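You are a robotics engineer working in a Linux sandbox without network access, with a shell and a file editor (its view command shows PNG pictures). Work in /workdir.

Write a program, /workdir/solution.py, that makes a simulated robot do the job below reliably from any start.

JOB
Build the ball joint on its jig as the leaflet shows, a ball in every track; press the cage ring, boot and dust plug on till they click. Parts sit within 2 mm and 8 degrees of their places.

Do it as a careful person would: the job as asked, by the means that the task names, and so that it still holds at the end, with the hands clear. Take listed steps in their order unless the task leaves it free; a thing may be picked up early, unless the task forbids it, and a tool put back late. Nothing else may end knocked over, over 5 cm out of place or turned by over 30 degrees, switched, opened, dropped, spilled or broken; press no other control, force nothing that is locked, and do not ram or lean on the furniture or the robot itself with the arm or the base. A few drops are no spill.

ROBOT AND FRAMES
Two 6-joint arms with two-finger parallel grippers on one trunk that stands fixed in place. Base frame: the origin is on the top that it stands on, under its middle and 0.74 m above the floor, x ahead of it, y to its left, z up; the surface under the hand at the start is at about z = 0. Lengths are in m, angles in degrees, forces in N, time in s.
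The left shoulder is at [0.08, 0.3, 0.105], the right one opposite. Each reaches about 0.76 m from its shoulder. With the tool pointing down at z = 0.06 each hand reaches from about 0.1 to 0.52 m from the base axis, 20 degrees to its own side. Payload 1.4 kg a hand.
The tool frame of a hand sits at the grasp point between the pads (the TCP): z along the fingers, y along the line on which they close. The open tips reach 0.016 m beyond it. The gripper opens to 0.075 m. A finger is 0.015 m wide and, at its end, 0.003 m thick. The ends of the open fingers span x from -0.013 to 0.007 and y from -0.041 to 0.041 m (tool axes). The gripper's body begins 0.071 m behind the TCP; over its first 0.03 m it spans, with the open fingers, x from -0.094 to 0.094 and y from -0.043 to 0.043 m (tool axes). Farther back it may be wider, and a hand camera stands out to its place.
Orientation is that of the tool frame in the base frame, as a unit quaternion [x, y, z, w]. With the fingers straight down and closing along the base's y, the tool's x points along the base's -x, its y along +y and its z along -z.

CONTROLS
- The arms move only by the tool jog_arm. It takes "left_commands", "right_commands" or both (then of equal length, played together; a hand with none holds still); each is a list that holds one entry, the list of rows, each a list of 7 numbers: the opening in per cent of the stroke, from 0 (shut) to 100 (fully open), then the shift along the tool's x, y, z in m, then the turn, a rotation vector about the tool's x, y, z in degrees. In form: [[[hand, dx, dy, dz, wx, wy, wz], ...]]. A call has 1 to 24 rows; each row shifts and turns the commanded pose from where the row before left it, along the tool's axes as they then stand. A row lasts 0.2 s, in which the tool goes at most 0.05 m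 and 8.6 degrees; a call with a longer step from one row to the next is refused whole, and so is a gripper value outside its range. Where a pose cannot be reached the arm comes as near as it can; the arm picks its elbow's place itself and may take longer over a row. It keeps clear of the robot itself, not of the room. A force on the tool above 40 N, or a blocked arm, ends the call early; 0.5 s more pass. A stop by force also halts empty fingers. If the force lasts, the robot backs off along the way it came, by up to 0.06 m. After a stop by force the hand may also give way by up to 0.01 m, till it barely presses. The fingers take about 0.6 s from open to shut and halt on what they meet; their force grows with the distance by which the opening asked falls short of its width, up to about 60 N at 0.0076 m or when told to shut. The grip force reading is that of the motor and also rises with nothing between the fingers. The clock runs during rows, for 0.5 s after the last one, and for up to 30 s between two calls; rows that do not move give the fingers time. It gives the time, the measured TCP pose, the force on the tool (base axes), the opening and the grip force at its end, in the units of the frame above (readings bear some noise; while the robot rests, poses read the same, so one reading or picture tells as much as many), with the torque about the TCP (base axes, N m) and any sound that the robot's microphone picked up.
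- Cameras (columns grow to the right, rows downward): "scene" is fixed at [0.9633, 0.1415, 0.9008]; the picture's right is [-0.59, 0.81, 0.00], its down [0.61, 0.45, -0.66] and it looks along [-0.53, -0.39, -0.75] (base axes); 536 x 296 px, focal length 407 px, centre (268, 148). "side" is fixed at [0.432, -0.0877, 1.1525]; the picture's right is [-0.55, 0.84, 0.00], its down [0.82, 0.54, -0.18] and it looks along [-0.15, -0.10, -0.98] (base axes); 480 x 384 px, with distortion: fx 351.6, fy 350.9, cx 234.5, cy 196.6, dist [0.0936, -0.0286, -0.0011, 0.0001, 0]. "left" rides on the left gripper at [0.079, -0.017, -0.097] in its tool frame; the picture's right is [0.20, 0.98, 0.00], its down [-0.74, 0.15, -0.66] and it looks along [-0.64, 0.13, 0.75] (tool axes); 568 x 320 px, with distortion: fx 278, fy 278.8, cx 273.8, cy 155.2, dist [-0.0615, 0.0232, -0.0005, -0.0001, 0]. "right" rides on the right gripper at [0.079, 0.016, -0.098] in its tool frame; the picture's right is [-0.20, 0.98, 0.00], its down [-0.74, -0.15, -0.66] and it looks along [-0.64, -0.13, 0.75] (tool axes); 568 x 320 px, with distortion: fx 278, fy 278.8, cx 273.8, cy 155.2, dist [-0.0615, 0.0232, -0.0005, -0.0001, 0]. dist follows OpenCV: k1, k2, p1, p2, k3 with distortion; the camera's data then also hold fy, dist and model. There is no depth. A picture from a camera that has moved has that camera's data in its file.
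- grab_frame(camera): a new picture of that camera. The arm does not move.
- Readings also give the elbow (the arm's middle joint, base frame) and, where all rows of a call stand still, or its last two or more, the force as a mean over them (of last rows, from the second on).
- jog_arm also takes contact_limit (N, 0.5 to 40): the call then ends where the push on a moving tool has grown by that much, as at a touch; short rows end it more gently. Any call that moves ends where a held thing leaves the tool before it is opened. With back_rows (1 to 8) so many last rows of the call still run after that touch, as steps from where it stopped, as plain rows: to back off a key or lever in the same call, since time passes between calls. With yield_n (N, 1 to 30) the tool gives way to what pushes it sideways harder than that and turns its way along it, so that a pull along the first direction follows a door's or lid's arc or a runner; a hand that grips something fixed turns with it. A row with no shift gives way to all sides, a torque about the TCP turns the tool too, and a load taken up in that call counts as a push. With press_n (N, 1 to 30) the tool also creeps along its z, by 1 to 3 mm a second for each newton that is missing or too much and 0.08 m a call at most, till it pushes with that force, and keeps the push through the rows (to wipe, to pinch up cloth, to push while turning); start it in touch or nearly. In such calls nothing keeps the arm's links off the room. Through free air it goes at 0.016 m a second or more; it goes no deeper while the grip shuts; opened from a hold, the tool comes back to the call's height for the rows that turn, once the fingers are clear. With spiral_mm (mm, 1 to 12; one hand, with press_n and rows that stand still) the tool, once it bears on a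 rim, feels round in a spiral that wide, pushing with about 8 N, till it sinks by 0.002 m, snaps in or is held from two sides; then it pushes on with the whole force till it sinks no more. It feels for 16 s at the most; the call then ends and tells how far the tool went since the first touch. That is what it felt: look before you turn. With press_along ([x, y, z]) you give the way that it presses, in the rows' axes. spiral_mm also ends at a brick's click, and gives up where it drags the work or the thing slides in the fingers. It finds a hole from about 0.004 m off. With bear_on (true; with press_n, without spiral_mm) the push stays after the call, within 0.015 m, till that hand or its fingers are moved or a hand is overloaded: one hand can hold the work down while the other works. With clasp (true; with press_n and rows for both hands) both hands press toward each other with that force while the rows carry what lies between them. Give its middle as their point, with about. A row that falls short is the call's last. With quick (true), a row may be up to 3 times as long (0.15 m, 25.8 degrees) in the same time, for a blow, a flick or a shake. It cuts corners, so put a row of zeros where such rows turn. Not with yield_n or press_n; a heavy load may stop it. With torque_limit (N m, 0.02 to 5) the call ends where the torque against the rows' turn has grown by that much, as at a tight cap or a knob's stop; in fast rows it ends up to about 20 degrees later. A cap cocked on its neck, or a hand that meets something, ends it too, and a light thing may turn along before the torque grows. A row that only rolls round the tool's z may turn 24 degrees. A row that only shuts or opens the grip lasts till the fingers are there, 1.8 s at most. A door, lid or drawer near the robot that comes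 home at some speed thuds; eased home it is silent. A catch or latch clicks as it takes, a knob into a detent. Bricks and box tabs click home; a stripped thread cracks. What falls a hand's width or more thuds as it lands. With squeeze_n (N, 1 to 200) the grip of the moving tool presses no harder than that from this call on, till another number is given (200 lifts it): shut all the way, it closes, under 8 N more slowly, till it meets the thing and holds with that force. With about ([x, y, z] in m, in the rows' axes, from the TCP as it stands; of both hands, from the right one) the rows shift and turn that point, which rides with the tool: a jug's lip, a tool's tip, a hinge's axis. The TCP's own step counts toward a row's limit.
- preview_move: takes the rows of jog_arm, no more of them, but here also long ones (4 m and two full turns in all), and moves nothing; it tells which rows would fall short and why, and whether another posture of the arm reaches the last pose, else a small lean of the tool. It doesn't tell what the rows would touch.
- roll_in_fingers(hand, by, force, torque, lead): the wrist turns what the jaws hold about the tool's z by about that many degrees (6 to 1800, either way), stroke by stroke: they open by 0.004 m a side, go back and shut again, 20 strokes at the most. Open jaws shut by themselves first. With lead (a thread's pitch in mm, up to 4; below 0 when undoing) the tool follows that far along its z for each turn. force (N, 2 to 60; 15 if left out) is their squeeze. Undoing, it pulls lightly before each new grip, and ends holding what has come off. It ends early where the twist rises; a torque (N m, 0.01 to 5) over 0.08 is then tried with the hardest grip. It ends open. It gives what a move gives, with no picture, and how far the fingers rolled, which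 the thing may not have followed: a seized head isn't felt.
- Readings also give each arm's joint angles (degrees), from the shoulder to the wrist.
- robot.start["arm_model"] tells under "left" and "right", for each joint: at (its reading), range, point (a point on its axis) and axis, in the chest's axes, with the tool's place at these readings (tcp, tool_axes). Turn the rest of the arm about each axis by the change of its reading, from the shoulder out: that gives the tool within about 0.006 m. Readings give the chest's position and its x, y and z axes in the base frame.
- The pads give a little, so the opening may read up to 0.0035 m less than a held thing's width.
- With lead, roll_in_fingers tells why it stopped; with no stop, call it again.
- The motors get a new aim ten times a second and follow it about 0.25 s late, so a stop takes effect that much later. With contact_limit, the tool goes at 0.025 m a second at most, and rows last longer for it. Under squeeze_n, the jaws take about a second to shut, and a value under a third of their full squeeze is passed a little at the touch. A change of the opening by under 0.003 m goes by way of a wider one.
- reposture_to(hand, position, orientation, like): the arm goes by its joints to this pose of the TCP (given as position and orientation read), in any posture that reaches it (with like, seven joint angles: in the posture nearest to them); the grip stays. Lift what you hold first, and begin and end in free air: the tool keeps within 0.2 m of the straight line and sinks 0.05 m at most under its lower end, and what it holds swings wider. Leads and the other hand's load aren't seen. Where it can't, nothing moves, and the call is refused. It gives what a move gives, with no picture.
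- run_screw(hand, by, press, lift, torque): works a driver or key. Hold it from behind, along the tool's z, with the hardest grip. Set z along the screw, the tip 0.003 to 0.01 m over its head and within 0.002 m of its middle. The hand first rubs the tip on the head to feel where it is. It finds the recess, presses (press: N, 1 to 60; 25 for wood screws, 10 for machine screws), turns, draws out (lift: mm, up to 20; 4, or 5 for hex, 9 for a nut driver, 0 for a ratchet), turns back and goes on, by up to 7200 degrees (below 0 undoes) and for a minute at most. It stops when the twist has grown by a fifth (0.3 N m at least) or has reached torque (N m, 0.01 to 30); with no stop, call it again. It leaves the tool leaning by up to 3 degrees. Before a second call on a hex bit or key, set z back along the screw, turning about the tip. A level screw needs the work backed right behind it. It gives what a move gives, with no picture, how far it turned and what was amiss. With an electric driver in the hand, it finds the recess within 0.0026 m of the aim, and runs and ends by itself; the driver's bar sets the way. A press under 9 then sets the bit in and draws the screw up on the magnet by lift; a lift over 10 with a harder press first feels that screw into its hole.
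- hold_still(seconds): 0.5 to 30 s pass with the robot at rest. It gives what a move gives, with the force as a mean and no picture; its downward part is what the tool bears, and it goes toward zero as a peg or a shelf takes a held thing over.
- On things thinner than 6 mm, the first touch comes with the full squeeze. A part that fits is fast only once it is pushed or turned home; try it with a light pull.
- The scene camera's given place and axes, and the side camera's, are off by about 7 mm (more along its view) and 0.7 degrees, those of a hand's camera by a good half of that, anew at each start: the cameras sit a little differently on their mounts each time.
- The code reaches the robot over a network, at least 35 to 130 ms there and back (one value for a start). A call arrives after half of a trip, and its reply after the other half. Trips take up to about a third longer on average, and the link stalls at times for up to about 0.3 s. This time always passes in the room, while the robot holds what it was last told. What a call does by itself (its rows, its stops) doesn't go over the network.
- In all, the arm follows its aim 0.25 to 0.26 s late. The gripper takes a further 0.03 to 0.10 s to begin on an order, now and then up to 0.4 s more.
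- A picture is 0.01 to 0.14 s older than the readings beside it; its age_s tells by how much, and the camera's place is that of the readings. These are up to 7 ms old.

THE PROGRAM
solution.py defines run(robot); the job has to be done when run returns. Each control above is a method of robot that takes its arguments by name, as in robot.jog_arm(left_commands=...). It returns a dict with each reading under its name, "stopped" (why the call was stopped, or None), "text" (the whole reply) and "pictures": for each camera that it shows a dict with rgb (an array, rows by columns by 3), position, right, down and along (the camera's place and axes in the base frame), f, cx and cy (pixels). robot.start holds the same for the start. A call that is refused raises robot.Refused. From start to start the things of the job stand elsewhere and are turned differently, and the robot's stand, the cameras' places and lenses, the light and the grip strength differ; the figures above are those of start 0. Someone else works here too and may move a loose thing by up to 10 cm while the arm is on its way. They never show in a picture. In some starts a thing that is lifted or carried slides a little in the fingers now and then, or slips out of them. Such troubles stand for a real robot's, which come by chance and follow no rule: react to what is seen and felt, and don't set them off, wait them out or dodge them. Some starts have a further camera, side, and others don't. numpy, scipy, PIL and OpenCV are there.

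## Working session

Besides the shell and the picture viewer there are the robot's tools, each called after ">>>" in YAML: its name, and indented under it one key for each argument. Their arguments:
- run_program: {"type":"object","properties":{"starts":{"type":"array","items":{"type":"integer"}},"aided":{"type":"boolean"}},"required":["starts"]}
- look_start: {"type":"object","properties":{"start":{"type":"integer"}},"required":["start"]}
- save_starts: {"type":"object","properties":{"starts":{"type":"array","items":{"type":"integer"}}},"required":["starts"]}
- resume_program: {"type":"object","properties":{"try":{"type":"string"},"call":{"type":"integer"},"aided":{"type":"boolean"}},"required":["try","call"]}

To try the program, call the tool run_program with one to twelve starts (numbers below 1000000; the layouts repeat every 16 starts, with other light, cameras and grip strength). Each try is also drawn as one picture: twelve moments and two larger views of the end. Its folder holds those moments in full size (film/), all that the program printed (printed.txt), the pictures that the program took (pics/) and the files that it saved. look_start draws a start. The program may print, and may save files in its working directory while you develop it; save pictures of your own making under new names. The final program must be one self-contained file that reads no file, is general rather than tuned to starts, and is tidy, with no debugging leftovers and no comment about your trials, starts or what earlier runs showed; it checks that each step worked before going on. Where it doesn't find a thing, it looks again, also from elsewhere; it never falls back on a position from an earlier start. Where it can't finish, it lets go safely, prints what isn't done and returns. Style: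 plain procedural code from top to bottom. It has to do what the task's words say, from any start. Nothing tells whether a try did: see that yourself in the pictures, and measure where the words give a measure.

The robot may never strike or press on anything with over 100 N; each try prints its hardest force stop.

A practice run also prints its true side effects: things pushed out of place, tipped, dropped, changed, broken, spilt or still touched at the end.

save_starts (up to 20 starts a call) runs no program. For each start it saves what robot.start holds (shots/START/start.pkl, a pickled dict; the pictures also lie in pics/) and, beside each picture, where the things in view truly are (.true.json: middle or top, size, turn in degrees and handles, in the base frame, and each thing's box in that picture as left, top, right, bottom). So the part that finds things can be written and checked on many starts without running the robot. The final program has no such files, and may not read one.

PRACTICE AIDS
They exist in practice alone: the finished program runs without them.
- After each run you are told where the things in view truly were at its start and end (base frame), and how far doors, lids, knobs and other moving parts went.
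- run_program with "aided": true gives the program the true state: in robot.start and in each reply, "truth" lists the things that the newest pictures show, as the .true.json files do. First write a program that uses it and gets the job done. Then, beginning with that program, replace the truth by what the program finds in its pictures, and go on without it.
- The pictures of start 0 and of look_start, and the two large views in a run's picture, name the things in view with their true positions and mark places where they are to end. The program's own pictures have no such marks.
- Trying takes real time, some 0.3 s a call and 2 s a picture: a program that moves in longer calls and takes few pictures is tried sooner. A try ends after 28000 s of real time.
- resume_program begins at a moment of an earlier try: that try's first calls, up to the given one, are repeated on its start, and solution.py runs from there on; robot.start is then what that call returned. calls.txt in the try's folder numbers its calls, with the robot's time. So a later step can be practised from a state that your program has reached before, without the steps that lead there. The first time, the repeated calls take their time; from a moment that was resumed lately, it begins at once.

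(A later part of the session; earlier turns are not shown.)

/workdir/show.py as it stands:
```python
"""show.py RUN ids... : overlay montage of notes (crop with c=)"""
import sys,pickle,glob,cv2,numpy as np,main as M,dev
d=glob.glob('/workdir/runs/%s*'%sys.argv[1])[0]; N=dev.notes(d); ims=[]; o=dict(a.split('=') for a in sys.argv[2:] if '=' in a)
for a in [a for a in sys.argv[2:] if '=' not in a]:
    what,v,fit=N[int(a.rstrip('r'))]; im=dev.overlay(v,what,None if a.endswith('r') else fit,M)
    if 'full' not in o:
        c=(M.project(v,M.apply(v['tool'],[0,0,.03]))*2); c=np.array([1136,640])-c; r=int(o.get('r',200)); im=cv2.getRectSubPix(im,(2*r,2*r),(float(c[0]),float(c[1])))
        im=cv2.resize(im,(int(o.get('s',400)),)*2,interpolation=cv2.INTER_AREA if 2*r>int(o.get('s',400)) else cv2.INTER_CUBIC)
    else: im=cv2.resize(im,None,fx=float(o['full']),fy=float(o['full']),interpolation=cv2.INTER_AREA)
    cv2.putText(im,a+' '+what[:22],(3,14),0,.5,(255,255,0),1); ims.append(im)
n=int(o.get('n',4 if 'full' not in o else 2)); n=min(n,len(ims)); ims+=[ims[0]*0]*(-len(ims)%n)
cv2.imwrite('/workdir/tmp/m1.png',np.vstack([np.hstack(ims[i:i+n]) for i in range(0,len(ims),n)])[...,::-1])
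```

```bash
cd /workdir && cat src/p08*.py src/p10*.py
```

```text
# ---------------------------------------------------------------- finding the jig

NEARLY_SHUT = 0.003
JIG_FLOOR = spread(0.15, 0.12)


def bird_view(view, image, corner, size, z, cell):
    """An image of the view as seen from above at the height z; rows run along x, columns along y."""
    x, y = np.meshgrid(corner[0] + np.arange(size[0]) * cell, corner[1] + np.arange(size[1]) * cell, indexing="ij")
    return sample(image, project(view, np.dstack([x, y, np.full(x.shape, z)])))


def peaks(scores, count, apart):
    """Cells of the highest local maxima."""
    cells = np.argwhere((scores == ndimage.maximum_filter(scores, apart)) & (scores > 0))
    return cells[np.argsort(-scores[tuple(cells.T)])[:count]]


def blue_plates(views):
    """Poses, up to a quarter turn, at which the views show something like the jig's blue plate; best first."""
    corner, cell, seen = np.array([-0.3, -0.7]), 0.004, 0
    for view in views:
        red, green, blue = cv2.split(view["rgb"].astype(np.float32))
        seen = seen + bird_view(view, np.float32((blue > 1.35 * red) & (blue > 1.1 * green) & (blue > 45)), corner, (300, 350), 0.01, cell)
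    x, y = np.meshgrid(*[np.arange(-28, 29) * cell] * 2, indexing="ij")
    angles, scores = np.arange(0, 90, 5) * DEG, []
    for a in angles:
        edge = np.maximum(abs(x * np.cos(a) + y * np.sin(a)), abs(y * np.cos(a) - x * np.sin(a)))
        plate, middle, round_it = (edge < 0.059) & (np.hypot(x, y) > 0.043), np.hypot(x, y) < 0.03, (edge > 0.064) & (edge < 0.085)
        scores.append(cv2.filter2D(seen, -1, np.float32(plate / plate.sum() - 0.7 * middle / middle.sum() - round_it / round_it.sum())))
    best, which = np.max(scores, 0), np.argmax(scores, 0)
    poses = [shift(*(corner + found * cell)) @ turn("z", angles[which[tuple(found)]])
             for found in peaks(best, 4, 61) if best[tuple(found)] > 0.12]
    return [pose for pose in poses if min(np.linalg.norm(pose[:3, 3] - shoulder(hand)) for hand in SIDE) < 0.6]


def label_contrast(view, pose):
    """How much less blue the plate is where its label belongs than on the opposite side."""
    strip = np.array([(x, y, 10) for x in (-52, -50, -48) for y in range(-26, 27, 4)]) * MM
    shares = []
    for points in (apply(pose, strip), apply(pose, strip * [-1, 1, 1])):
        points = points[in_sight(view, points, [{"kind": "jig", "pose": pose}])]
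        red, _, blue = sample(view["rgb"], project(view, points)).astype(float).T
        shares.append(np.mean(blue > 1.35 * red + 8) if len(points) > 8 else 0.5)
    return shares[1] - shares[0]


def refresh(job):
    """Bring the things' poses up to date; they are kept relative to the jig, or to the tool that holds them."""
    for thing in job["things"]:
        thing["pose"] = true_tool(job, thing["hand"]) @ thing["in_tool"] if thing["place"] == "hand" else jig_pose(job) @ thing["from_jig"]


def set_pose(job, thing, pose):
    thing.update(pose=pose, from_jig=inverse(jig_pose(job)) @ pose)
    return thing


def sightings(job, hand, postures, points):
    """Which points each posture's camera has in its picture beside the shut fingers, their distances and steepness."""
    cameras = tool_pose(hand, postures) @ mount(job, hand)
    offsets = points - cameras[:, None, :3, 3]
    lens = job[hand]["lens"]
    pixels = project(lens, offsets @ cameras[:, :3, :3])
    distances = np.linalg.norm(offsets, axis=2)
    seen = in_picture(lens, pixels, 16) & (sample(lens["blind"], pixels, cv2.INTER_NEAREST) == 0)
    return seen, distances, -offsets[..., 2] / distances


def go_to_best(job, hand, postures, merits, tries=25):
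    """Move to the best of the postures that is free, is not behind the trunk and can be reached."""
    merits = merits * (postures[:, 0] < 100 * DEG)
    ranked = postures[np.argsort(-merits)[:np.sum(merits > 0)]]
    batches = (ranked[first:first + 60] for first in range(0, len(ranked), 60))
    free = (goal for batch in batches for goal in batch[gaps(job, hand, batch, job[hand]["opening"], job[hand]["held"]).min(1) > MARGIN])
    return any(travel(job, hand, goal, effort=20) for goal in islice(free, tries))


def jig_merits(job, hand, postures, pose):
    """How well each posture shows a jig at this pose."""
    marks = np.array([(x, y, 10) for x in (-62, 0, 62) for y in (-62, 0, 62)] + [(0, 0, 50)]) * MM
    seen, distances, steepness = sightings(job, hand, postures, apply(pose, marks))
    return seen.mean(1) ** 4 * np.minimum(steepness[:, 4], 0.8) / np.maximum(distances[:, 4], 0.2)


def check_jig(job, hand, view=None, variants=None):
    """Correct the readings by the jig, with what is mounted on it, in a picture."""
    view = look(job, hand) if view is None else view
    refresh(job)
    jig, relative = job["things"][0], seen_by(job, hand, lambda state: jig_pose(job, state))
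    mounted = [thing for thing in job["things"][1:] if thing["place"] == "jig"]
    others = [thing for thing in job["things"] if thing["place"] != "jig"]
    fit = locate(view, jig, uncertainty(job, relative) + JIG_FLOOR, others, mounted, variants)
    note(job, "jig", view, fit)
    if fit is None or fit["points"] < 25 or fit["score"] < (0.5 if fit["points"] >= 60 else 0.6):
        return False
    learn(job, view, fit, relative, JIG_FLOOR)
    refresh(job)
    return True


def recognise_jig(job, hand):
    """Look for the jig in a new picture of this hand and take its place into the filter."""
    view, best = look(job, hand), (0.0, None)
    for rough in blue_plates([view]):
        for quarter in turn("z", np.arange(2) * np.pi / 2):
            fit = locate(view, {"kind": "jig", "pose": rough @ quarter}, spread((5, 5, 10), (3, 3, 4)), variants=list(turn("z", np.arange(-6, 7, 3) * DEG)))
            if fit is not None and fit["score"] > 0.58 and fit["points"] > 200:
                contrast = label_contrast(view, fit["pose"])
                note(job, "recognise %.2f" % contrast, view, fit)
                if abs(contrast) > 0.3 and fit["score"] + abs(contrast) > best[0]:
                    best = fit["score"] + abs(contrast), fit["pose"] @ turn("z", np.pi * (contrast < 0))
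    if best[1] is None:
        return False
    job["state"][JIG_PLACE] = best[1][0, 3], best[1][1, 3], yaw_of(best[1])
    job["things"] = [{"kind": "jig", "place": "jig", "from_jig": np.eye(4)}]
    return check_jig(job, hand, view, list(turn("z", np.arange(-4, 5, 2) * DEG)))


def wake(job, hand):
    """Get an arm ready for use: find its camera's mount and shut the fingers, so that they hide little."""
    arm = job[hand]
    if "bank" in arm:
        return
    set_grip(job, hand, STROKE)
    if not any(learn_mount(job, hand) for _ in range(2)):
        print("the %s camera did not find its fingers; going on with its nominal place" % hand)
    set_grip(job, hand, NEARLY_SHUT)
    view = look(job, hand)
    arm["lens"] = dict(view, camera=np.eye(4), blind=cv2.dilate(np.uint8(view["fingers"]), np.ones((15, 15))))
    arm["bank"] = posture_bank(job, hand)
    arm["novelty"] = np.ones(len(arm["bank"]))


def tucked_postures(job, hand):
    """Postures drawn in toward the shoulder along the arm's present bearing, which are safe before anything is known."""
    now = true_tool(job, hand)[:3, 3]
    bearing, poses = np.arctan2(*(now - shoulder(hand))[1::-1]), []
    for radius in (0.14, 0.17, 0.2, 0.24):
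        for heading in np.arange(-110, 111, 10) * DEG:
            for pitch in np.arange(-30, 21, 10) * DEG:
                place = shoulder(hand)[:2] + radius * np.array([np.cos(bearing), np.sin(bearing)])
                poses.append(shift(*place, 0.16) @ pointing(bearing + heading, pitch))
    postures = joints_for(hand, np.array(poses))
    return postures[(joint_room(postures) > 5 * DEG) & (postures[:, 1] > -35 * DEG)]


def find_jig(job):
    """Find the jig roughly with the fixed cameras, then closely with a hand; else look all round with both."""
    robot = job["robot"]
    fixed = [name for name in robot.start["pictures"] if name not in SIDE]
    pictures = [robot.start["pictures"][name] for name in fixed]
    for attempt in range(3):
        places = blue_plates([make_view(picture) for picture in pictures])
        if attempt:
            places += [shift(x, y) for x, y in ((0.3, 0.0), (0.28, 0.25), (0.28, -0.25), (0.45, 0.12), (0.45, -0.12))]
        for place in places:
            hands = sorted(SIDE, key=lambda hand: np.linalg.norm(place[:3, 3] - shoulder(hand)))
            for hand in hands[:1 + min(attempt, 1)]:
                wake(job, hand)
                postures = tucked_postures(job, hand)
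                merits = jig_merits(job, hand, postures, place) * job["dice"].uniform(1, 1 + attempt, len(postures))
                if go_to_best(job, hand, postures, merits + 1e-6) and recognise_jig(job, hand):
                    return hand
        pictures = [robot.grab_frame(camera=name)["pictures"][name] for name in fixed]
    raise Trouble("the jig was not found")


def posture_distances(postures, joints):
    return np.linalg.norm((postures - joints) * [1, 1, 1, 1, 1, 0.6], axis=1)


def calibrate(job, hand, count=5):
    """Look at the jig from postures that differ much, till the arm's errors are known; gives the views."""
    wake(job, hand)
    arm, views, looked_from = job[hand], [], []
    for _ in range(2 * count):
        novelty = np.ones(len(arm["bank"]))
        for earlier in looked_from:
            novelty = np.minimum(novelty, posture_distances(arm["bank"], earlier) / 1.5)
        if not go_to_best(job, hand, arm["bank"], novelty * np.sqrt(jig_merits(job, hand, arm["bank"], jig_pose(job)))):
            break
        looked_from.append(true_joints(job, hand))
        view = look(job, hand)
        if check_jig(job, hand, view, list(turn("z", np.arange(-6, 7, 3) * DEG)) if len(views) < 2 else None):
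            views.append((view, inverse(jig_pose(job))))
        if len(views) == count:
            break
    if len(views) < 2:
        raise Trouble("the %s camera could not make out the jig" % hand)
    arm["calibrated"] = True
    return [dict(view, camera=jig_pose(job) @ to_jig @ view["camera"], tool=jig_pose(job) @ to_jig @ view["tool"]) for view, to_jig in views]


def jig_views(job, hand):
    """Views of the jig, each corrected by it: first from where the hand is, then from other places."""
    bank, novelty = job[hand]["bank"], 1.0
    steep = sightings(job, hand, bank, apply(jig_pose(job), [[0, 0, RACE_TOP]]))[2][:, 0] ** 6
    for moves in range(4):
        if moves and not go_to_best(job, hand, bank, novelty * steep * jig_merits(job, hand, bank, jig_pose(job))):
            return
        novelty = np.minimum(novelty, posture_distances(bank, true_joints(job, hand)))
        view = look(job, hand)
        check_jig(job, hand, view)
        yield view


def note(job, what, view, fit):
    if "note" in job:
        job["note"](what, view, fit)


# ---------------------------------------------------------------- choosing how to hold a part
#
# Per kind: height of the finger tips above the part's foot and width between the pads (mm),
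# and the pitches of the tool that will do (degrees).

GRIPS = {"outer race": (10.0, 11.4, range(0, 41, 5)), "ball cage": (8.0, 55.7, range(-35, 46, 5)),
         "inner race": (22.5, 30.3, range(-45, 46, 5)), "ball": (1.2, 15.0, range(-35, 46, 5)),
         "cage ring": (4.5, 55.2, range(-35, 46, 5)), "boot": (52.0, 31.2, range(-45, 51, 5)),
         "dust plug": (15.5, 14.8, range(-45, 46, 5))}
SPARE = 7 * MM


def grasps(kind):
    """Tool poses in a part's frame: (families, headings, 4, 4). A family differs only by the part's symmetry."""
    height, _, pitches = GRIPS[kind]
    depth = 0.45 * (SHAPES[kind]["height"] / MM - height)
    around = turn("z", np.pi / 2 + np.arange(0, 360, 60 if kind in ("outer race", "ball cage") else 15) * DEG)
    families = []
    for aside in (-33.8, 33.8) if kind == "outer race" else (0.0,):
        for pitch in np.array(pitches) * DEG:
            back = depth * (np.tan(min(41 * DEG - pitch, 50 * DEG)) - np.tan(pitch)) / 2
            tip = np.array([-back, aside, height + 6.6 * abs(np.sin(pitch))]) * MM
            families.append(around @ shift(*tip) @ pointing(0, pitch) @ shift(0.7 * MM, 0, -TIP))
    return np.array(families)


def grasps_of(job, thing):
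    """Tool poses in a thing's frame. A ball on the jig's plate is taken with the side of the pads, to keep off the jig."""
    poses = grasps(thing["kind"])
    if thing["kind"] == "ball" and over_plate(job, thing["pose"][:3, 3]):
        outward, across = unit((inverse(thing["pose"]) @ jig_pose(job))[:3, 3] * [-1, -1, 0]), poses[..., :3, 1]
        poses[..., :3, 3] += 3.5 * MM * (outward - across * (across @ outward)[..., None])
    return poses


def open_width(kind):
    return GRIPS[kind][1] * MM + 2 * SPARE


def pose_costs(job, hand, poses, rise, opening, skip=()):
    """How awkward it is to come down to each tool pose from that far above; infinite where it cannot be done."""
    flat = poses.reshape(-1, 4, 4)
    joints = joints_for(hand, np.array([shift(z=rise * part) @ flat for part in (0, 0.3, 1)]))
    room, costs = joint_room(joints).min(0), np.full(len(flat), np.inf)
    fine = room > 3 * DEG
    if fine.any():
        apart = np.array([gaps(job, hand, level[fine], opening, skip=skip) for level in joints])
        clutter, solid = apart[..., 0].min(0), apart[..., 3:].min(0)
        reach = np.linalg.norm(flat[fine, :2, 3] - shoulder(hand)[:2], axis=1)
        costs[fine] = ((np.arccos(-flat[fine, 2, 2]) / (25 * DEG)) ** 2 + 6 * DEG / room[fine] + (reach / 0.45) ** 2
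                       + np.clip((0.008 - clutter) / 0.01, 0, 3) + np.where(solid > -0.7 * MM, 4 * np.exp(-solid.clip(0) / (5 * MM)), np.inf).sum(1)
                       + 3 * (apart[..., LEAFLET_AND_WALL].min((0, 2)) < 0.02)
                       + np.clip((0.022 - apart[..., BODY].min((0, 2))) / 0.006, 0, 4) + 0.5 * (joints[0, fine, 5] / np.pi) ** 2)
    return costs.reshape(poses.shape[:-2])


def pick_rise(thing):
    """How far above its grasp the tool first stops to look."""
    foot, kind = thing["pose"][2, 3], thing["kind"]
    return max(SHAPES[kind]["height"] + 0.02, CLUTTER + 0.015 - foot) - GRIPS[kind][0] * MM


def pick_costs(job, hand, thing):
    return pose_costs(job, hand, thing["pose"] @ grasps_of(job, thing), pick_rise(thing), open_width(thing["kind"]), [thing])


# ---------------------------------------------------------------- where parts go
#
# Per kind, heights of the part's foot on the jig (mm): where it sits, where it begins to meet
# the work, and where it passes over it.

HEIGHTS = {"outer race": (20.0, 25.0, 58.0), "ball cage": (25.0, 45.8, 58.0), "inner race": (25.0, 49.0, 58.0),
           "ball": (28.0, 45.8, 68.0), "cage ring": (44.0, 45.8, 68.0), "boot": (39.3, 49.5, 70.0),
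           "dust plug": (98.5, 109.0, 120.0)}
TRACK_RADIUS, RACE_TOP = 27.5 * MM, 45.8 * MM


def mounted(job, kind=None):
    return [thing for thing in job["things"] if thing["place"] == "jig" and kind in (None, thing["kind"])]


def free_seats(job, kind):
    """Where such a part's foot belongs, relative to the jig, at the height 0."""
    base = upright(mounted(job, "outer race")[0]["from_jig"], 0.0) if mounted(job, "outer race") else np.eye(4)
    if kind == "ball":
        seats = base @ turn("z", (np.arange(6) + 0.5) * SIXTH) @ shift(TRACK_RADIUS)
        return [seat for seat in seats if all(np.linalg.norm((ball["from_jig"] - seat)[:2, 3]) > 0.01 for ball in mounted(job, "ball"))]
    if kind == "dust plug":
        return [upright(mounted(job, "boot")[0]["from_jig"], 0.0)]
    return [np.eye(4) if kind == "inner race" else base]


def tip_height(kind, poses):
    """Height of the lowest corner of the finger tips round such a part, at these tool poses."""
    corners = np.array([(x, y * GRIPS[kind][1] / 2, TIP / MM, 1 / MM) for x in (-7.3, 6) for y in (-1, 1)]) * MM
    return (poses[..., 2, :] @ corners.T).min(-1)


def release_height(kind, holds):
    """How low the part's foot gets before the finger tips, at these tool poses in its frame, come near the outer race."""
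    return np.maximum(HEIGHTS[kind][0] * MM, (RACE_TOP + 1.2 * MM - tip_height(kind, holds)) * (kind != "outer race"))


def seat_costs(job, hand, kind, seat, holds):
    """Costs of letting a part go over a seat, for tool poses given in the part's frame."""
    poses, loose = jig_pose(job) @ seat @ holds, release_height(kind, holds)
    poses[..., 2, 3] += loose
    return pose_costs(job, hand, poses, HEIGHTS[kind][2] * MM - loose.min(), GRIPS[kind][1] * MM + 6 * MM)


def family_costs(kind, costs):
    """The cost of each family of grasps at its best heading; a ball can be turned any way in the air."""
    return np.full(len(costs), costs.min()) if kind == "ball" else costs.min(1)


def hand_costs(job, hand):
    """It takes time to bring the other arm into play."""
    return 2.0 if "calibrated" not in job[hand] else 0.7 if job[hand]["parked"] else 0.0


def to_jig_costs(job, hand, kind):
    return np.min([family_costs(kind, seat_costs(job, hand, kind, seat, grasps(kind))) for seat in free_seats(job, kind)], 0)


def free_spots(job, kind):
    """Poses on bare bench with room all round for such a part."""
    room = job["chart"]["distances"][..., 0][chart_cells(job, job["spots"])]
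    for thing in standing(job):
        room = np.minimum(room, np.linalg.norm(job["spots"] - thing["pose"][:3, 3], axis=1) - SHAPES[thing["kind"]]["radius"])
    return [shift(*spot) for spot in job["spots"][room > SHAPES[kind]["radius"] + 0.03]]


def plan_move(job, thing, aside=False):
    """The hand and grasp with which to take a thing, and a spot on the bench if it must change hands or grasp there."""
    kind, plans = thing["kind"], []
    taking = {hand: pick_costs(job, hand, thing) + hand_costs(job, hand) for hand in SIDE}
    onward = {hand: to_jig_costs(job, hand, kind) for hand in SIDE}

    def consider(hand, costs, spot=None):
        best = np.unravel_index(costs.argmin(), costs.shape)
        plans.append((costs[best], hand, grasps_of(job, thing)[best], spot))

    for hand in SIDE:
        consider(hand, taking[hand] + onward[hand][:, None] + (np.inf if aside else 0))
    if min(plan[0] for plan in plans) > 13 + min(costs.min() for costs in onward.values()):
        for hand in [hand for hand in SIDE if np.isfinite(taking[hand]).any()]:
            for second in [second for second in SIDE if np.isfinite(onward[second]).any()]:
                def stretch(spot):
                    reaches = [np.linalg.norm(spot[:2, 3] - shoulder(side)[:2]) - 0.3 for side in (hand, second)]
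                    return np.dot(reaches, reaches) + 0.1 * np.sum((spot - jig_pose(job))[:2, 3] ** 2)
                for spot in sorted(free_spots(job, kind), key=stretch)[:4]:
                    there = {side: pick_costs(job, side, dict(thing, pose=spot)) for side in (hand, second)}
                    later = (there[second] + onward[second][:, None]).min() + 3
                    consider(hand, taking[hand] + family_costs(kind, there[hand])[:, None] + later, spot)
    best = min(plans, key=lambda plan: plan[0])
    return best[1:] if np.isfinite(best[0]) else None
```

```bash
cd /workdir && python3 show.py 027_start110 51r 54r 56r 58r 60r 62r 64r 66r n=4
```

```text
(no output)
```

View /workdir/tmp/m1.png

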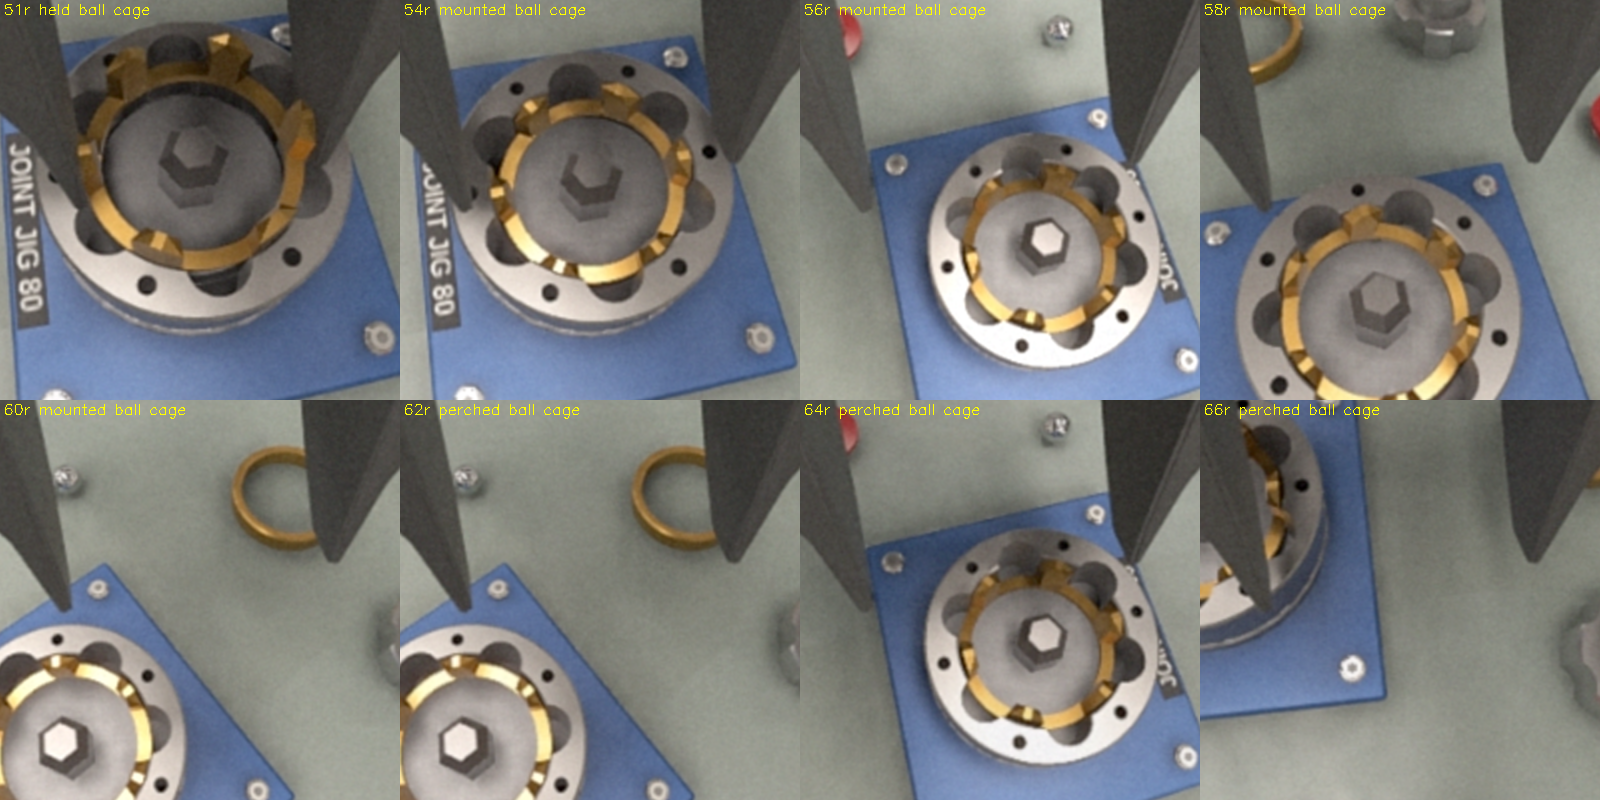

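```bash
cd /workdir && cat src/p06*.py src/p07*.py
```

```text
# ---------------------------------------------------------------- moving an arm
#
# A joint follows its command like a spring with friction. So each command leads the wanted angle by
# the friction in the direction of travel, by what the wanted push bends the joint, and by a bias that
# is learnt from where the joint came to rest.

FRICTION = np.array([0.3, 0.62, 0.47, 0.6, 0.52, 0.42]) * DEG
STIFFNESS = np.array([80.0, 80.0, 80.0, 10.0, 10.0, 10.0])
WEIGHTS = {"outer race": 4.2, "inner race": 2.0, "boot": 0.8}
FAST, GENTLE, SLOW = 0.04, 0.02, 0.008


def read_joints(hand, reply):
    pose = tool_pose(hand, np.delete(reply[hand + "_joint angles"], 2) * DEG)
    pose[:3, 3] = reply[hand + "_position"]
    return joints_for(hand, pose)


def start_arms(job):
    for hand in SIDE:
        joints = read_joints(hand, job["robot"].start)
        job[hand] = {"joints": joints, "command": joints, "bias": np.zeros(6), "slack": np.zeros(6), "lead": np.zeros(6),
                     "grip": 100.0, "held": None, "parked": False, "blocks": 0, "barred": np.full((1, 6), 9.0), "trail": []}
    take_readings(job, job["robot"].start)


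def take_readings(job, reply):
    job["heard"] += str(reply.get("heard") or "")
    for hand in SIDE:
        arm, joints = job[hand], read_joints(hand, reply)
        travel = joints - arm["joints"]
        let_drift(job, hand, abs(travel))
        arm.update(joints=joints, slack=np.clip(arm["slack"] + travel / (0.15 * DEG), -1, 1), opening=reply[hand + "_opening"])


def jacobian(hand, joints):
    """Motion of the tool (shift and turn in base axes) with each joint."""
    poses = tool_pose(hand, joints + np.vstack([np.zeros(6), np.eye(6) * 1e-6]))
    turns = Rotation.from_matrix(poses[1:, :3, :3] @ poses[0, :3, :3].T).as_rotvec()
    return np.c_[poses[1:, :3, 3] - poses[0, :3, 3], turns].T * 1e6


def weight(hand, joints, thing):
    """The wrench with which the tool holds a thing up."""
    if thing is None or not thing["borne"]:
        return np.zeros(6)
    force = np.array([0, 0, WEIGHTS.get(thing["kind"], 0.0)])
    return np.r_[force, np.cross(tool_pose(hand, joints)[:3, :3] @ thing["in_tool"][:3, 3], force)]


def filled(corners, step=3 * DEG):
    """Postures at short steps along joint angles from corner to corner."""
    return np.vstack([np.linspace(a, b, int(abs(b - a).max() / step) + 2)[:-1] for a, b in zip(corners, corners[1:])] + [corners[-1]])


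def rows_through(job, hand, stops):
    """The robot's rows that lead from the first of these commanded postures through the others."""
    poses = tool_pose(hand, np.array(stops))
    steps = [pose_to_step(inverse(a) @ b) for a, b in zip(poses, poses[1:])]
    return [[float(v) for v in np.r_[job[hand]["grip"], step[:3], step[3:] / DEG]] for step in steps]


def bar(job, hand, joints):
    """Remember a posture that the robot will not take."""
    job[hand]["barred"] = np.vstack([job[hand]["barred"], joints])


def robot_allows(job, hand, corners):
    """Ask the robot whether it would go this way, for it keeps clear of itself by rules of its own."""
    arm, path = job[hand], filled(corners, DEG)
    stops = path[np.linspace(0, len(path) - 1, 25).astype(int)[1:]]
    rows = rows_through(job, hand, np.vstack([arm["command"], stops - joint_errors(job, hand) + arm["bias"]]))
    try:
        text = job["robot"].preview_move(**{hand + "_commands": [rows]})["text"]
    except job["robot"].Refused:
        return False
    short = re.search(r"fall short: row (\d+)", text)
    if short:
        bar(job, hand, stops[[int(short.group(1)) - 1] + [-1] * ("no clear posture" in text)])
    return not short


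def send_commands(job, hand, stretches, pace, rest=0, **options):
    """Lead the arm's command through stretches of joint angles."""
    arm, stops = job[hand], [job[hand]["command"]]
    for stretch in stretches:
        dense = filled(np.vstack([stops[-1], stretch]), 1.5 * DEG)
        poses = tool_pose(hand, dense)
        turned = Rotation.from_matrix(poses[1:, :3, :3] @ poses[:-1, :3, :3].transpose(0, 2, 1)).magnitude()
        turned = np.maximum(turned, abs(np.diff(dense, axis=0)).max(1)) / min(8 * DEG, 5 * pace)
        effort = np.r_[0, np.cumsum(np.maximum(np.linalg.norm(np.diff(poses[:, :3, 3], axis=0), axis=1) / pace, turned))]
        marks = np.linspace(0, effort[-1], int(effort[-1]) + 2)[1:]
        stops += list(np.array([np.interp(marks, effort, angles) for angles in dense.T]).T)
    stops += [stops[-1]] * rest
    rows = rows_through(job, hand, stops)
    for first in range(0, len(rows), 24):
        reply = job["robot"].jog_arm(**{hand + "_commands": [rows[first:first + 24]]}, **options)
        take_readings(job, reply)
        arm["command"] = stops[min(first + 24, len(rows))]
        if reply["stopped"] or "out of reach" in reply["text"]:
            aim = arm["command"] + joint_errors(job, hand)
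            arm.update(command=arm["joints"] + arm["bias"], lead=np.zeros(6))
            if "out of reach" in reply["text"]:
                bar(job, hand, aim)
                raise OutOfReach("the %s arm fell short" % hand)
            if "blocked" in reply["stopped"]:
                bar(job, hand, aim)
                arm["blocks"] += 1
                if arm["blocks"] == 4:
                    raise Trouble("the %s arm keeps running into something" % hand)
            raise Mishap("the %s arm was stopped (%s)" % (hand, reply["stopped"]))


def follow(job, hand, path, pace, push=None):
    """Go along a path of true joint angles; in touch with something, push is the force with which to bear down on it."""
    arm = job[hand]
    lead, furthest, commands = arm["lead"].copy(), true_joints(job, hand), []
    for joints in path:
        moves = abs(joints - furthest) > 0.06 * DEG
        lead, furthest = np.where(moves, np.sign(joints - furthest), lead), np.where(moves, joints, furthest)
        errors = joint_errors(job, hand, slack=np.where(abs(lead) == 1, lead, arm["slack"]))
        wrench = weight(hand, joints, arm["held"]) - [0, 0, push or 0, 0, 0, 0]
        commands.append(joints - errors + arm["bias"] + FRICTION * lead + jacobian(hand, joints).T @ wrench / STIFFNESS)
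        if len(commands) == 1:
            take_up = arm["command"] + 0.8 * FRICTION * (lead - arm["lead"])
    before = arm["joints"]
    send_commands(job, hand, [take_up, commands] if len(path) > 1 else [commands], pace)
    moved = abs(arm["joints"] - before) > 0.08 * DEG
    arm["lead"], arm["slack"] = lead, np.where(moved & (len(path) > 1) & (abs(lead) == 1), lead, arm["slack"])
    if push is None:
        miss = path[-1] - true_joints(job, hand)
        arm["bias"] = arm["bias"] + np.where(moved, 0.35, np.where(miss * lead > 0, 0.7, 0)) * miss


def straight_path(hand, start, end):
    """Joint angles along the straight way between two tool poses."""
    step = pose_to_step(inverse(start) @ end)
    count = int(max(np.linalg.norm(step[:3]) / (6 * MM), np.linalg.norm(step[3:]) / (4 * DEG))) + 1
    return joints_for(hand, np.array([start @ step_to_pose(step * k / count) for k in range(1, count + 1)]))


def set_grip(job, hand, opening, squeeze=200.0):
    job[hand]["grip"] = float(np.clip(opening / STROKE * 100, 0, 100))
    send_commands(job, hand, [], SLOW, rest=1, squeeze_n=squeeze)


def settle(job, hand, pose, tolerance=0.6 * MM, tries=5):
    """Correct what is left between the tool and a pose near by, in free air."""
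    bias, too_high = job[hand]["bias"], []
    for _ in range(tries):
        joints, tool = true_joints(job, hand), true_tool(job, hand)
        miss = pose[:3, 3] - tool[:3, 3]
        too_high.append(-miss[2])
        if len(too_high) > 2 and too_high[-1] > max(4 * MM, 0.75 * too_high[-3]):
            job[hand]["bias"] = bias
            raise Mishap("the %s hand has come down on something" % hand)
        turned = np.linalg.norm(pose_to_step(inverse(tool) @ pose)[3:]) > 0.6 * DEG
        if not turned and np.linalg.norm(miss * [1, 1, 0.5]) < tolerance:
            return
        if turned:
            joints = joints_for(hand, pose)
        else:
            joints[:3] += np.linalg.solve(jacobian(hand, joints)[:3, :3], miss)
        if joint_room(joints) < 0:
            raise Mishap("a pose is out of the %s arm's reach" % hand)
        follow(job, hand, [joints], SLOW)


# ---------------------------------------------------------------- keeping clear of things
#
# The chart is a grid over the bench, square to the jig, that marks where bare bench has been seen.
# Whatever else lies in front of the jig or beside it counts as low clutter. Whatever lies behind it
# counts as a leaflet, whose face leans back from the last bare place, and then comes the wall.

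CELL, CHART_SIZE = 0.004, 401
LEAFLET_LINE, WALL_LINE, LEAFLET_SLOPE = 0.17, 0.47, 1.75
CLUTTER, BOOT_HIGH = 0.04, 0.075
LEVELS = np.array([CLUTTER, BOOT_HIGH, 0.11, 0.15, 0.19, 0.23, 0.275, 2.0])
MARGIN = 0.012
OTHER_ARM, LEAFLET_AND_WALL, BODY, BARRED = 2, slice(3, 5), slice(6, 9), 9


def start_chart(job):
    steps = (np.arange(CHART_SIZE) - CHART_SIZE // 2) * CELL
    local = np.dstack([*np.meshgrid(steps, steps, indexing="ij"), np.zeros((CHART_SIZE, CHART_SIZE))])
    job["chart"] = {"local": local, "bare": np.zeros((CHART_SIZE, CHART_SIZE), bool)}
    chart_obstacles(job)


def chart_obstacles(job):
    """For each level, the distance of each cell from what may stand that high; below 0 inside."""
    chart = job["chart"]
    depth, clear, points = chart["local"][..., 0], chart["bare"].copy(), apply(jig_pose(job), chart["local"])[..., :2]
    for thing in standing(job):
        clear |= np.linalg.norm(points - thing["pose"][:2, 3], axis=2) < SHAPES[thing["kind"]]["radius"] + 8 * MM
    covered = ndimage.binary_opening(~clear, np.ones((3, 3)), border_value=1)
    by_arms = np.min([np.linalg.norm(points - shoulder(hand)[:2], axis=2) for hand in SIDE], 0) < 0.11
    wide = ndimage.binary_opening(covered & (depth > LEAFLET_LINE) & ~by_arms, np.ones((12, 5)))
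    front = np.where(wide, depth, np.inf).min(0)
    leaflet = np.where((depth >= front) & ~by_arms, np.clip((depth - front) * LEAFLET_SLOPE, CLUTTER + MM, 0.27), 0)
    boots = [thing for thing in job["things"] if thing["kind"] == "boot"]
    high = covered & ((np.linalg.norm(chart["local"], axis=2) > 0.5) | (not boots))
    for boot in boots:
        high |= (np.linalg.norm(points - boot["pose"][:2, 3], axis=2) < 0.145) & (boot["place"] == "bench")
    tall = np.where(depth > WALL_LINE, 2.0, leaflet)
    layers = [covered] + [tall > below for below in LEVELS[:-1]] + [high]
    chart["distances"] = np.dstack([cv2.distanceTransform(np.uint8(~layer), cv2.DIST_L2, 5).clip(0, 999)
                                    - cv2.distanceTransform(np.uint8(layer), cv2.DIST_L2, 5) for layer in layers]) * CELL


def chart_cells(job, points):
    cells = np.round(apply(inverse(jig_pose(job)), points)[..., :2] / CELL).astype(int) + CHART_SIZE // 2
    return tuple(np.moveaxis(np.clip(cells, 0, CHART_SIZE - 1), -1, 0))


def standing(job):
    return [thing for thing in job["things"] if thing["place"] != "hand"]


def upright_distance(aside, above):
    """Distance from an upright body, given how far a point is beside it and above it."""
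    return np.hypot(np.maximum(aside, 0), np.maximum(above, 0)) + np.minimum(np.maximum(aside, above), 0)


def load_spheres(thing):
    """Spheres in the tool frame that enclose a held thing."""
    if thing is None:
        return None
    spheres, bottom = [], 0.0
    for _, _, radius, top in SHAPES[thing["kind"]]["hull"]:
        size = min(radius, (top - bottom) / 2)
        count = int(np.ceil(np.pi * (radius - size) / size)) + 1
        angles = np.arange(count) * 2 * np.pi / count
        spheres += [((radius - size) * np.cos(a), (radius - size) * np.sin(a), (top + bottom) / 2, size * 1.15) for a in angles]
        bottom = top
    return np.c_[apply(thing["in_tool"], np.array(spheres)[:, :3]), np.array(spheres)[:, 3]]


def gaps(job, hand, joints, opening, held=None, skip=()):
    """Clearance of each posture (rows) from each obstacle (columns).

    The columns: charted clutter, the room that moved things may take up, the other arm, the leaflet,
    the wall, the bench, three for the robot's own body, the barred postures, and each known thing.
    """
    middles, radii, link = arm_spheres(hand, joints, opening, load_spheres(held))
    heights, outer = middles[..., 2], link > 0

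    def from_spheres(others, sizes, which):
        between = np.linalg.norm(middles[:, which, None] - others[..., None, :, :], axis=3)
        return (between - radii[which, None] - sizes).min((1, 2))

    def from_cylinders(cylinders):
        x, y, radius, top = np.array(cylinders).T
        aside = np.hypot(middles[:, outer, :1] - x, middles[:, outer, 1:2] - y) - radius
        return (upright_distance(aside, heights[:, outer, None] - top) - radii[outer, None]).min((1, 2))

    if "chart" in job:
        aside = job["chart"]["distances"][chart_cells(job, middles)]
        apart = upright_distance(aside, heights[..., None] - np.r_[LEVELS, BOOT_HIGH]) - radii[:, None]
        columns = [apart[:, outer, 0].min(1), np.minimum(apart[..., -1], heights - radii - CLUTTER)[:, outer].min(1),
                   apart[:, :, 1:-2].min((1, 2)), apart[..., -2].min(1)]
    else:
        columns = [(heights - radii - BOOT_HIGH)[:, outer].min(1)] * 2 + [np.ones(len(heights))] * 2
    other = OTHER[hand]
    other_middles, other_radii, _ = arm_spheres(other, true_joints(job, other), job[other]["opening"])
    pole = beads((0, 0, 60, 32), (-200, 0, 560, 45), 16)
    columns.insert(OTHER_ARM, from_spheres(other_middles[0], other_radii + (0.01 if "calibrated" in job[other] else 0.02), link >= 0))
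    columns += [(heights - radii).min(1) + MARGIN,
                from_spheres(pole[:, :3], pole[:, 3], link >= 0),
                from_spheres(middles[:, link == 0], radii[link == 0] - MARGIN, link == 3),
                from_cylinders([(0, 0, 0.055, 0.055)] + [(*shoulder(side)[:2], 0.052, 0.15) for side in SIDE]),
                np.linalg.norm((np.atleast_2d(joints)[:, None] - job[hand]["barred"]) * [1, 1, 1, 0.6, 0.6, 0.3], axis=2).min(1) / 4 - 0.015]
    for thing in standing(job):
        if not any(thing is skipped for skipped in skip):
            hull = SHAPES[thing["kind"]]["hull"]
            columns.append(from_cylinders(np.c_[apply(thing["pose"], hull[:, :3] * [1, 1, 0])[:, :2], hull[:, 2], hull[:, 3] + thing["pose"][2, 3]]))
    return np.array(columns).T


def is_clear(job, hand, corners):
    """Whether a route keeps its margin, or at least gains room from its two ends on."""
    path = filled(corners)
    if joint_room(path).min() < min(DEG, joint_room(path[[0, -1]]).min() - 1e-6):
        return False
    room = gaps(job, hand, path, job[hand]["opening"], job[hand]["held"])
    gone = np.r_[0, np.cumsum(np.linalg.norm(np.diff(tool_pose(hand, path)[:, :3, 3], axis=0), axis=1))][:, None]
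    gain = np.where(np.arange(room.shape[1]) < 2, 0.25, np.where(room[0] < -0.02, 0.0, 0.06))
    return bool((room >= np.minimum(MARGIN, np.minimum(room[0] + gain * gone, room[-1] + gain * (gone[-1] - gone)) - 2 * MM)).all())


def raised(hand, joints, height):
    """Posture with the tool at least that high, drawn toward the shoulder as far as that takes."""
    pose = tool_pose(hand, joints)
    inward = np.r_[(shoulder(hand) - pose[:3, 3])[:2], 0]
    for part in np.arange(0, 0.5, 0.05):
        lifted = joints_for(hand, shift(*(inward * part + [0, 0, max(height - pose[2, 3], 0)])) @ pose)
        if joint_room(lifted) > 2 * DEG:
            return lifted
    return joints


def routes(job, hand, goal, effort):
    """Corners of ways from the arm's posture to the goal: straight, raised, back the way it came, or by a detour."""
    start = true_joints(job, hand)
    yield [start, goal]
    for height in (0.06, 0.075, 0.09, 0.11, 0.13, 0.15, 0.17):
        yield [start, raised(hand, start, height), raised(hand, goal, height), goal]
    trail = job[hand]["trail"][::-1][:10]
    for count in range(2, len(trail) + 1 if effort else 0):
        yield [start, *trail[:count], goal]
    ends = [raised(hand, joints, tool_pose(hand, joints)[2, 3] + 0.04) for joints in (start, goal)]
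    bank = job[hand]["bank"]
    detour = (abs(bank - start) + abs(bank - goal)) @ [2, 1.5, 1.5, 1, 1, 0.4]
    for k, via in enumerate(bank[np.argsort(detour * job["dice"].uniform(1, 1.5, len(bank)))[:effort]]):
        yield [start, *ends[:1][:k % 2], via, *ends[1:][:k // 2 % 2], goal]


def travel(job, hand, goal, pace=FAST, effort=150, onward=()):
    """Move to a posture by a clear way, if the robot can then go on through the onward postures; else False."""
    for corners in routes(job, hand, goal, effort):
        if is_clear(job, hand, corners):
            if robot_allows(job, hand, [*corners, *onward]):
                for start, end in zip(corners, corners[1:]):
                    if abs(end - start).max() > 1e-6:
                        follow(job, hand, filled([start, end])[1:], pace)
                job[hand]["trail"] += corners
                return True
            if gaps(job, hand, np.array([goal, *onward]), 0.0)[:, BARRED].min() < 0:
                break
    return False


def posture_bank(job, hand, count=9000):
    """Many postures with the hand well above the bench, to look from and to pass through."""
    radius, bearing, height, heading, pitch = job["dice"].uniform(
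        [0.12, -np.pi, 0.085, -110 * DEG, -25 * DEG], [0.52, np.pi, 0.21, 110 * DEG, 25 * DEG], (count, 5)).T
    poses = pointing(bearing + heading, pitch)
    poses[:, :3, 3] = np.c_[shoulder(hand)[:2] + radius[:, None] * np.c_[np.cos(bearing), np.sin(bearing)], height]
    joints = joints_for(hand, poses)
    return joints[joint_room(joints) > 7 * DEG]
```

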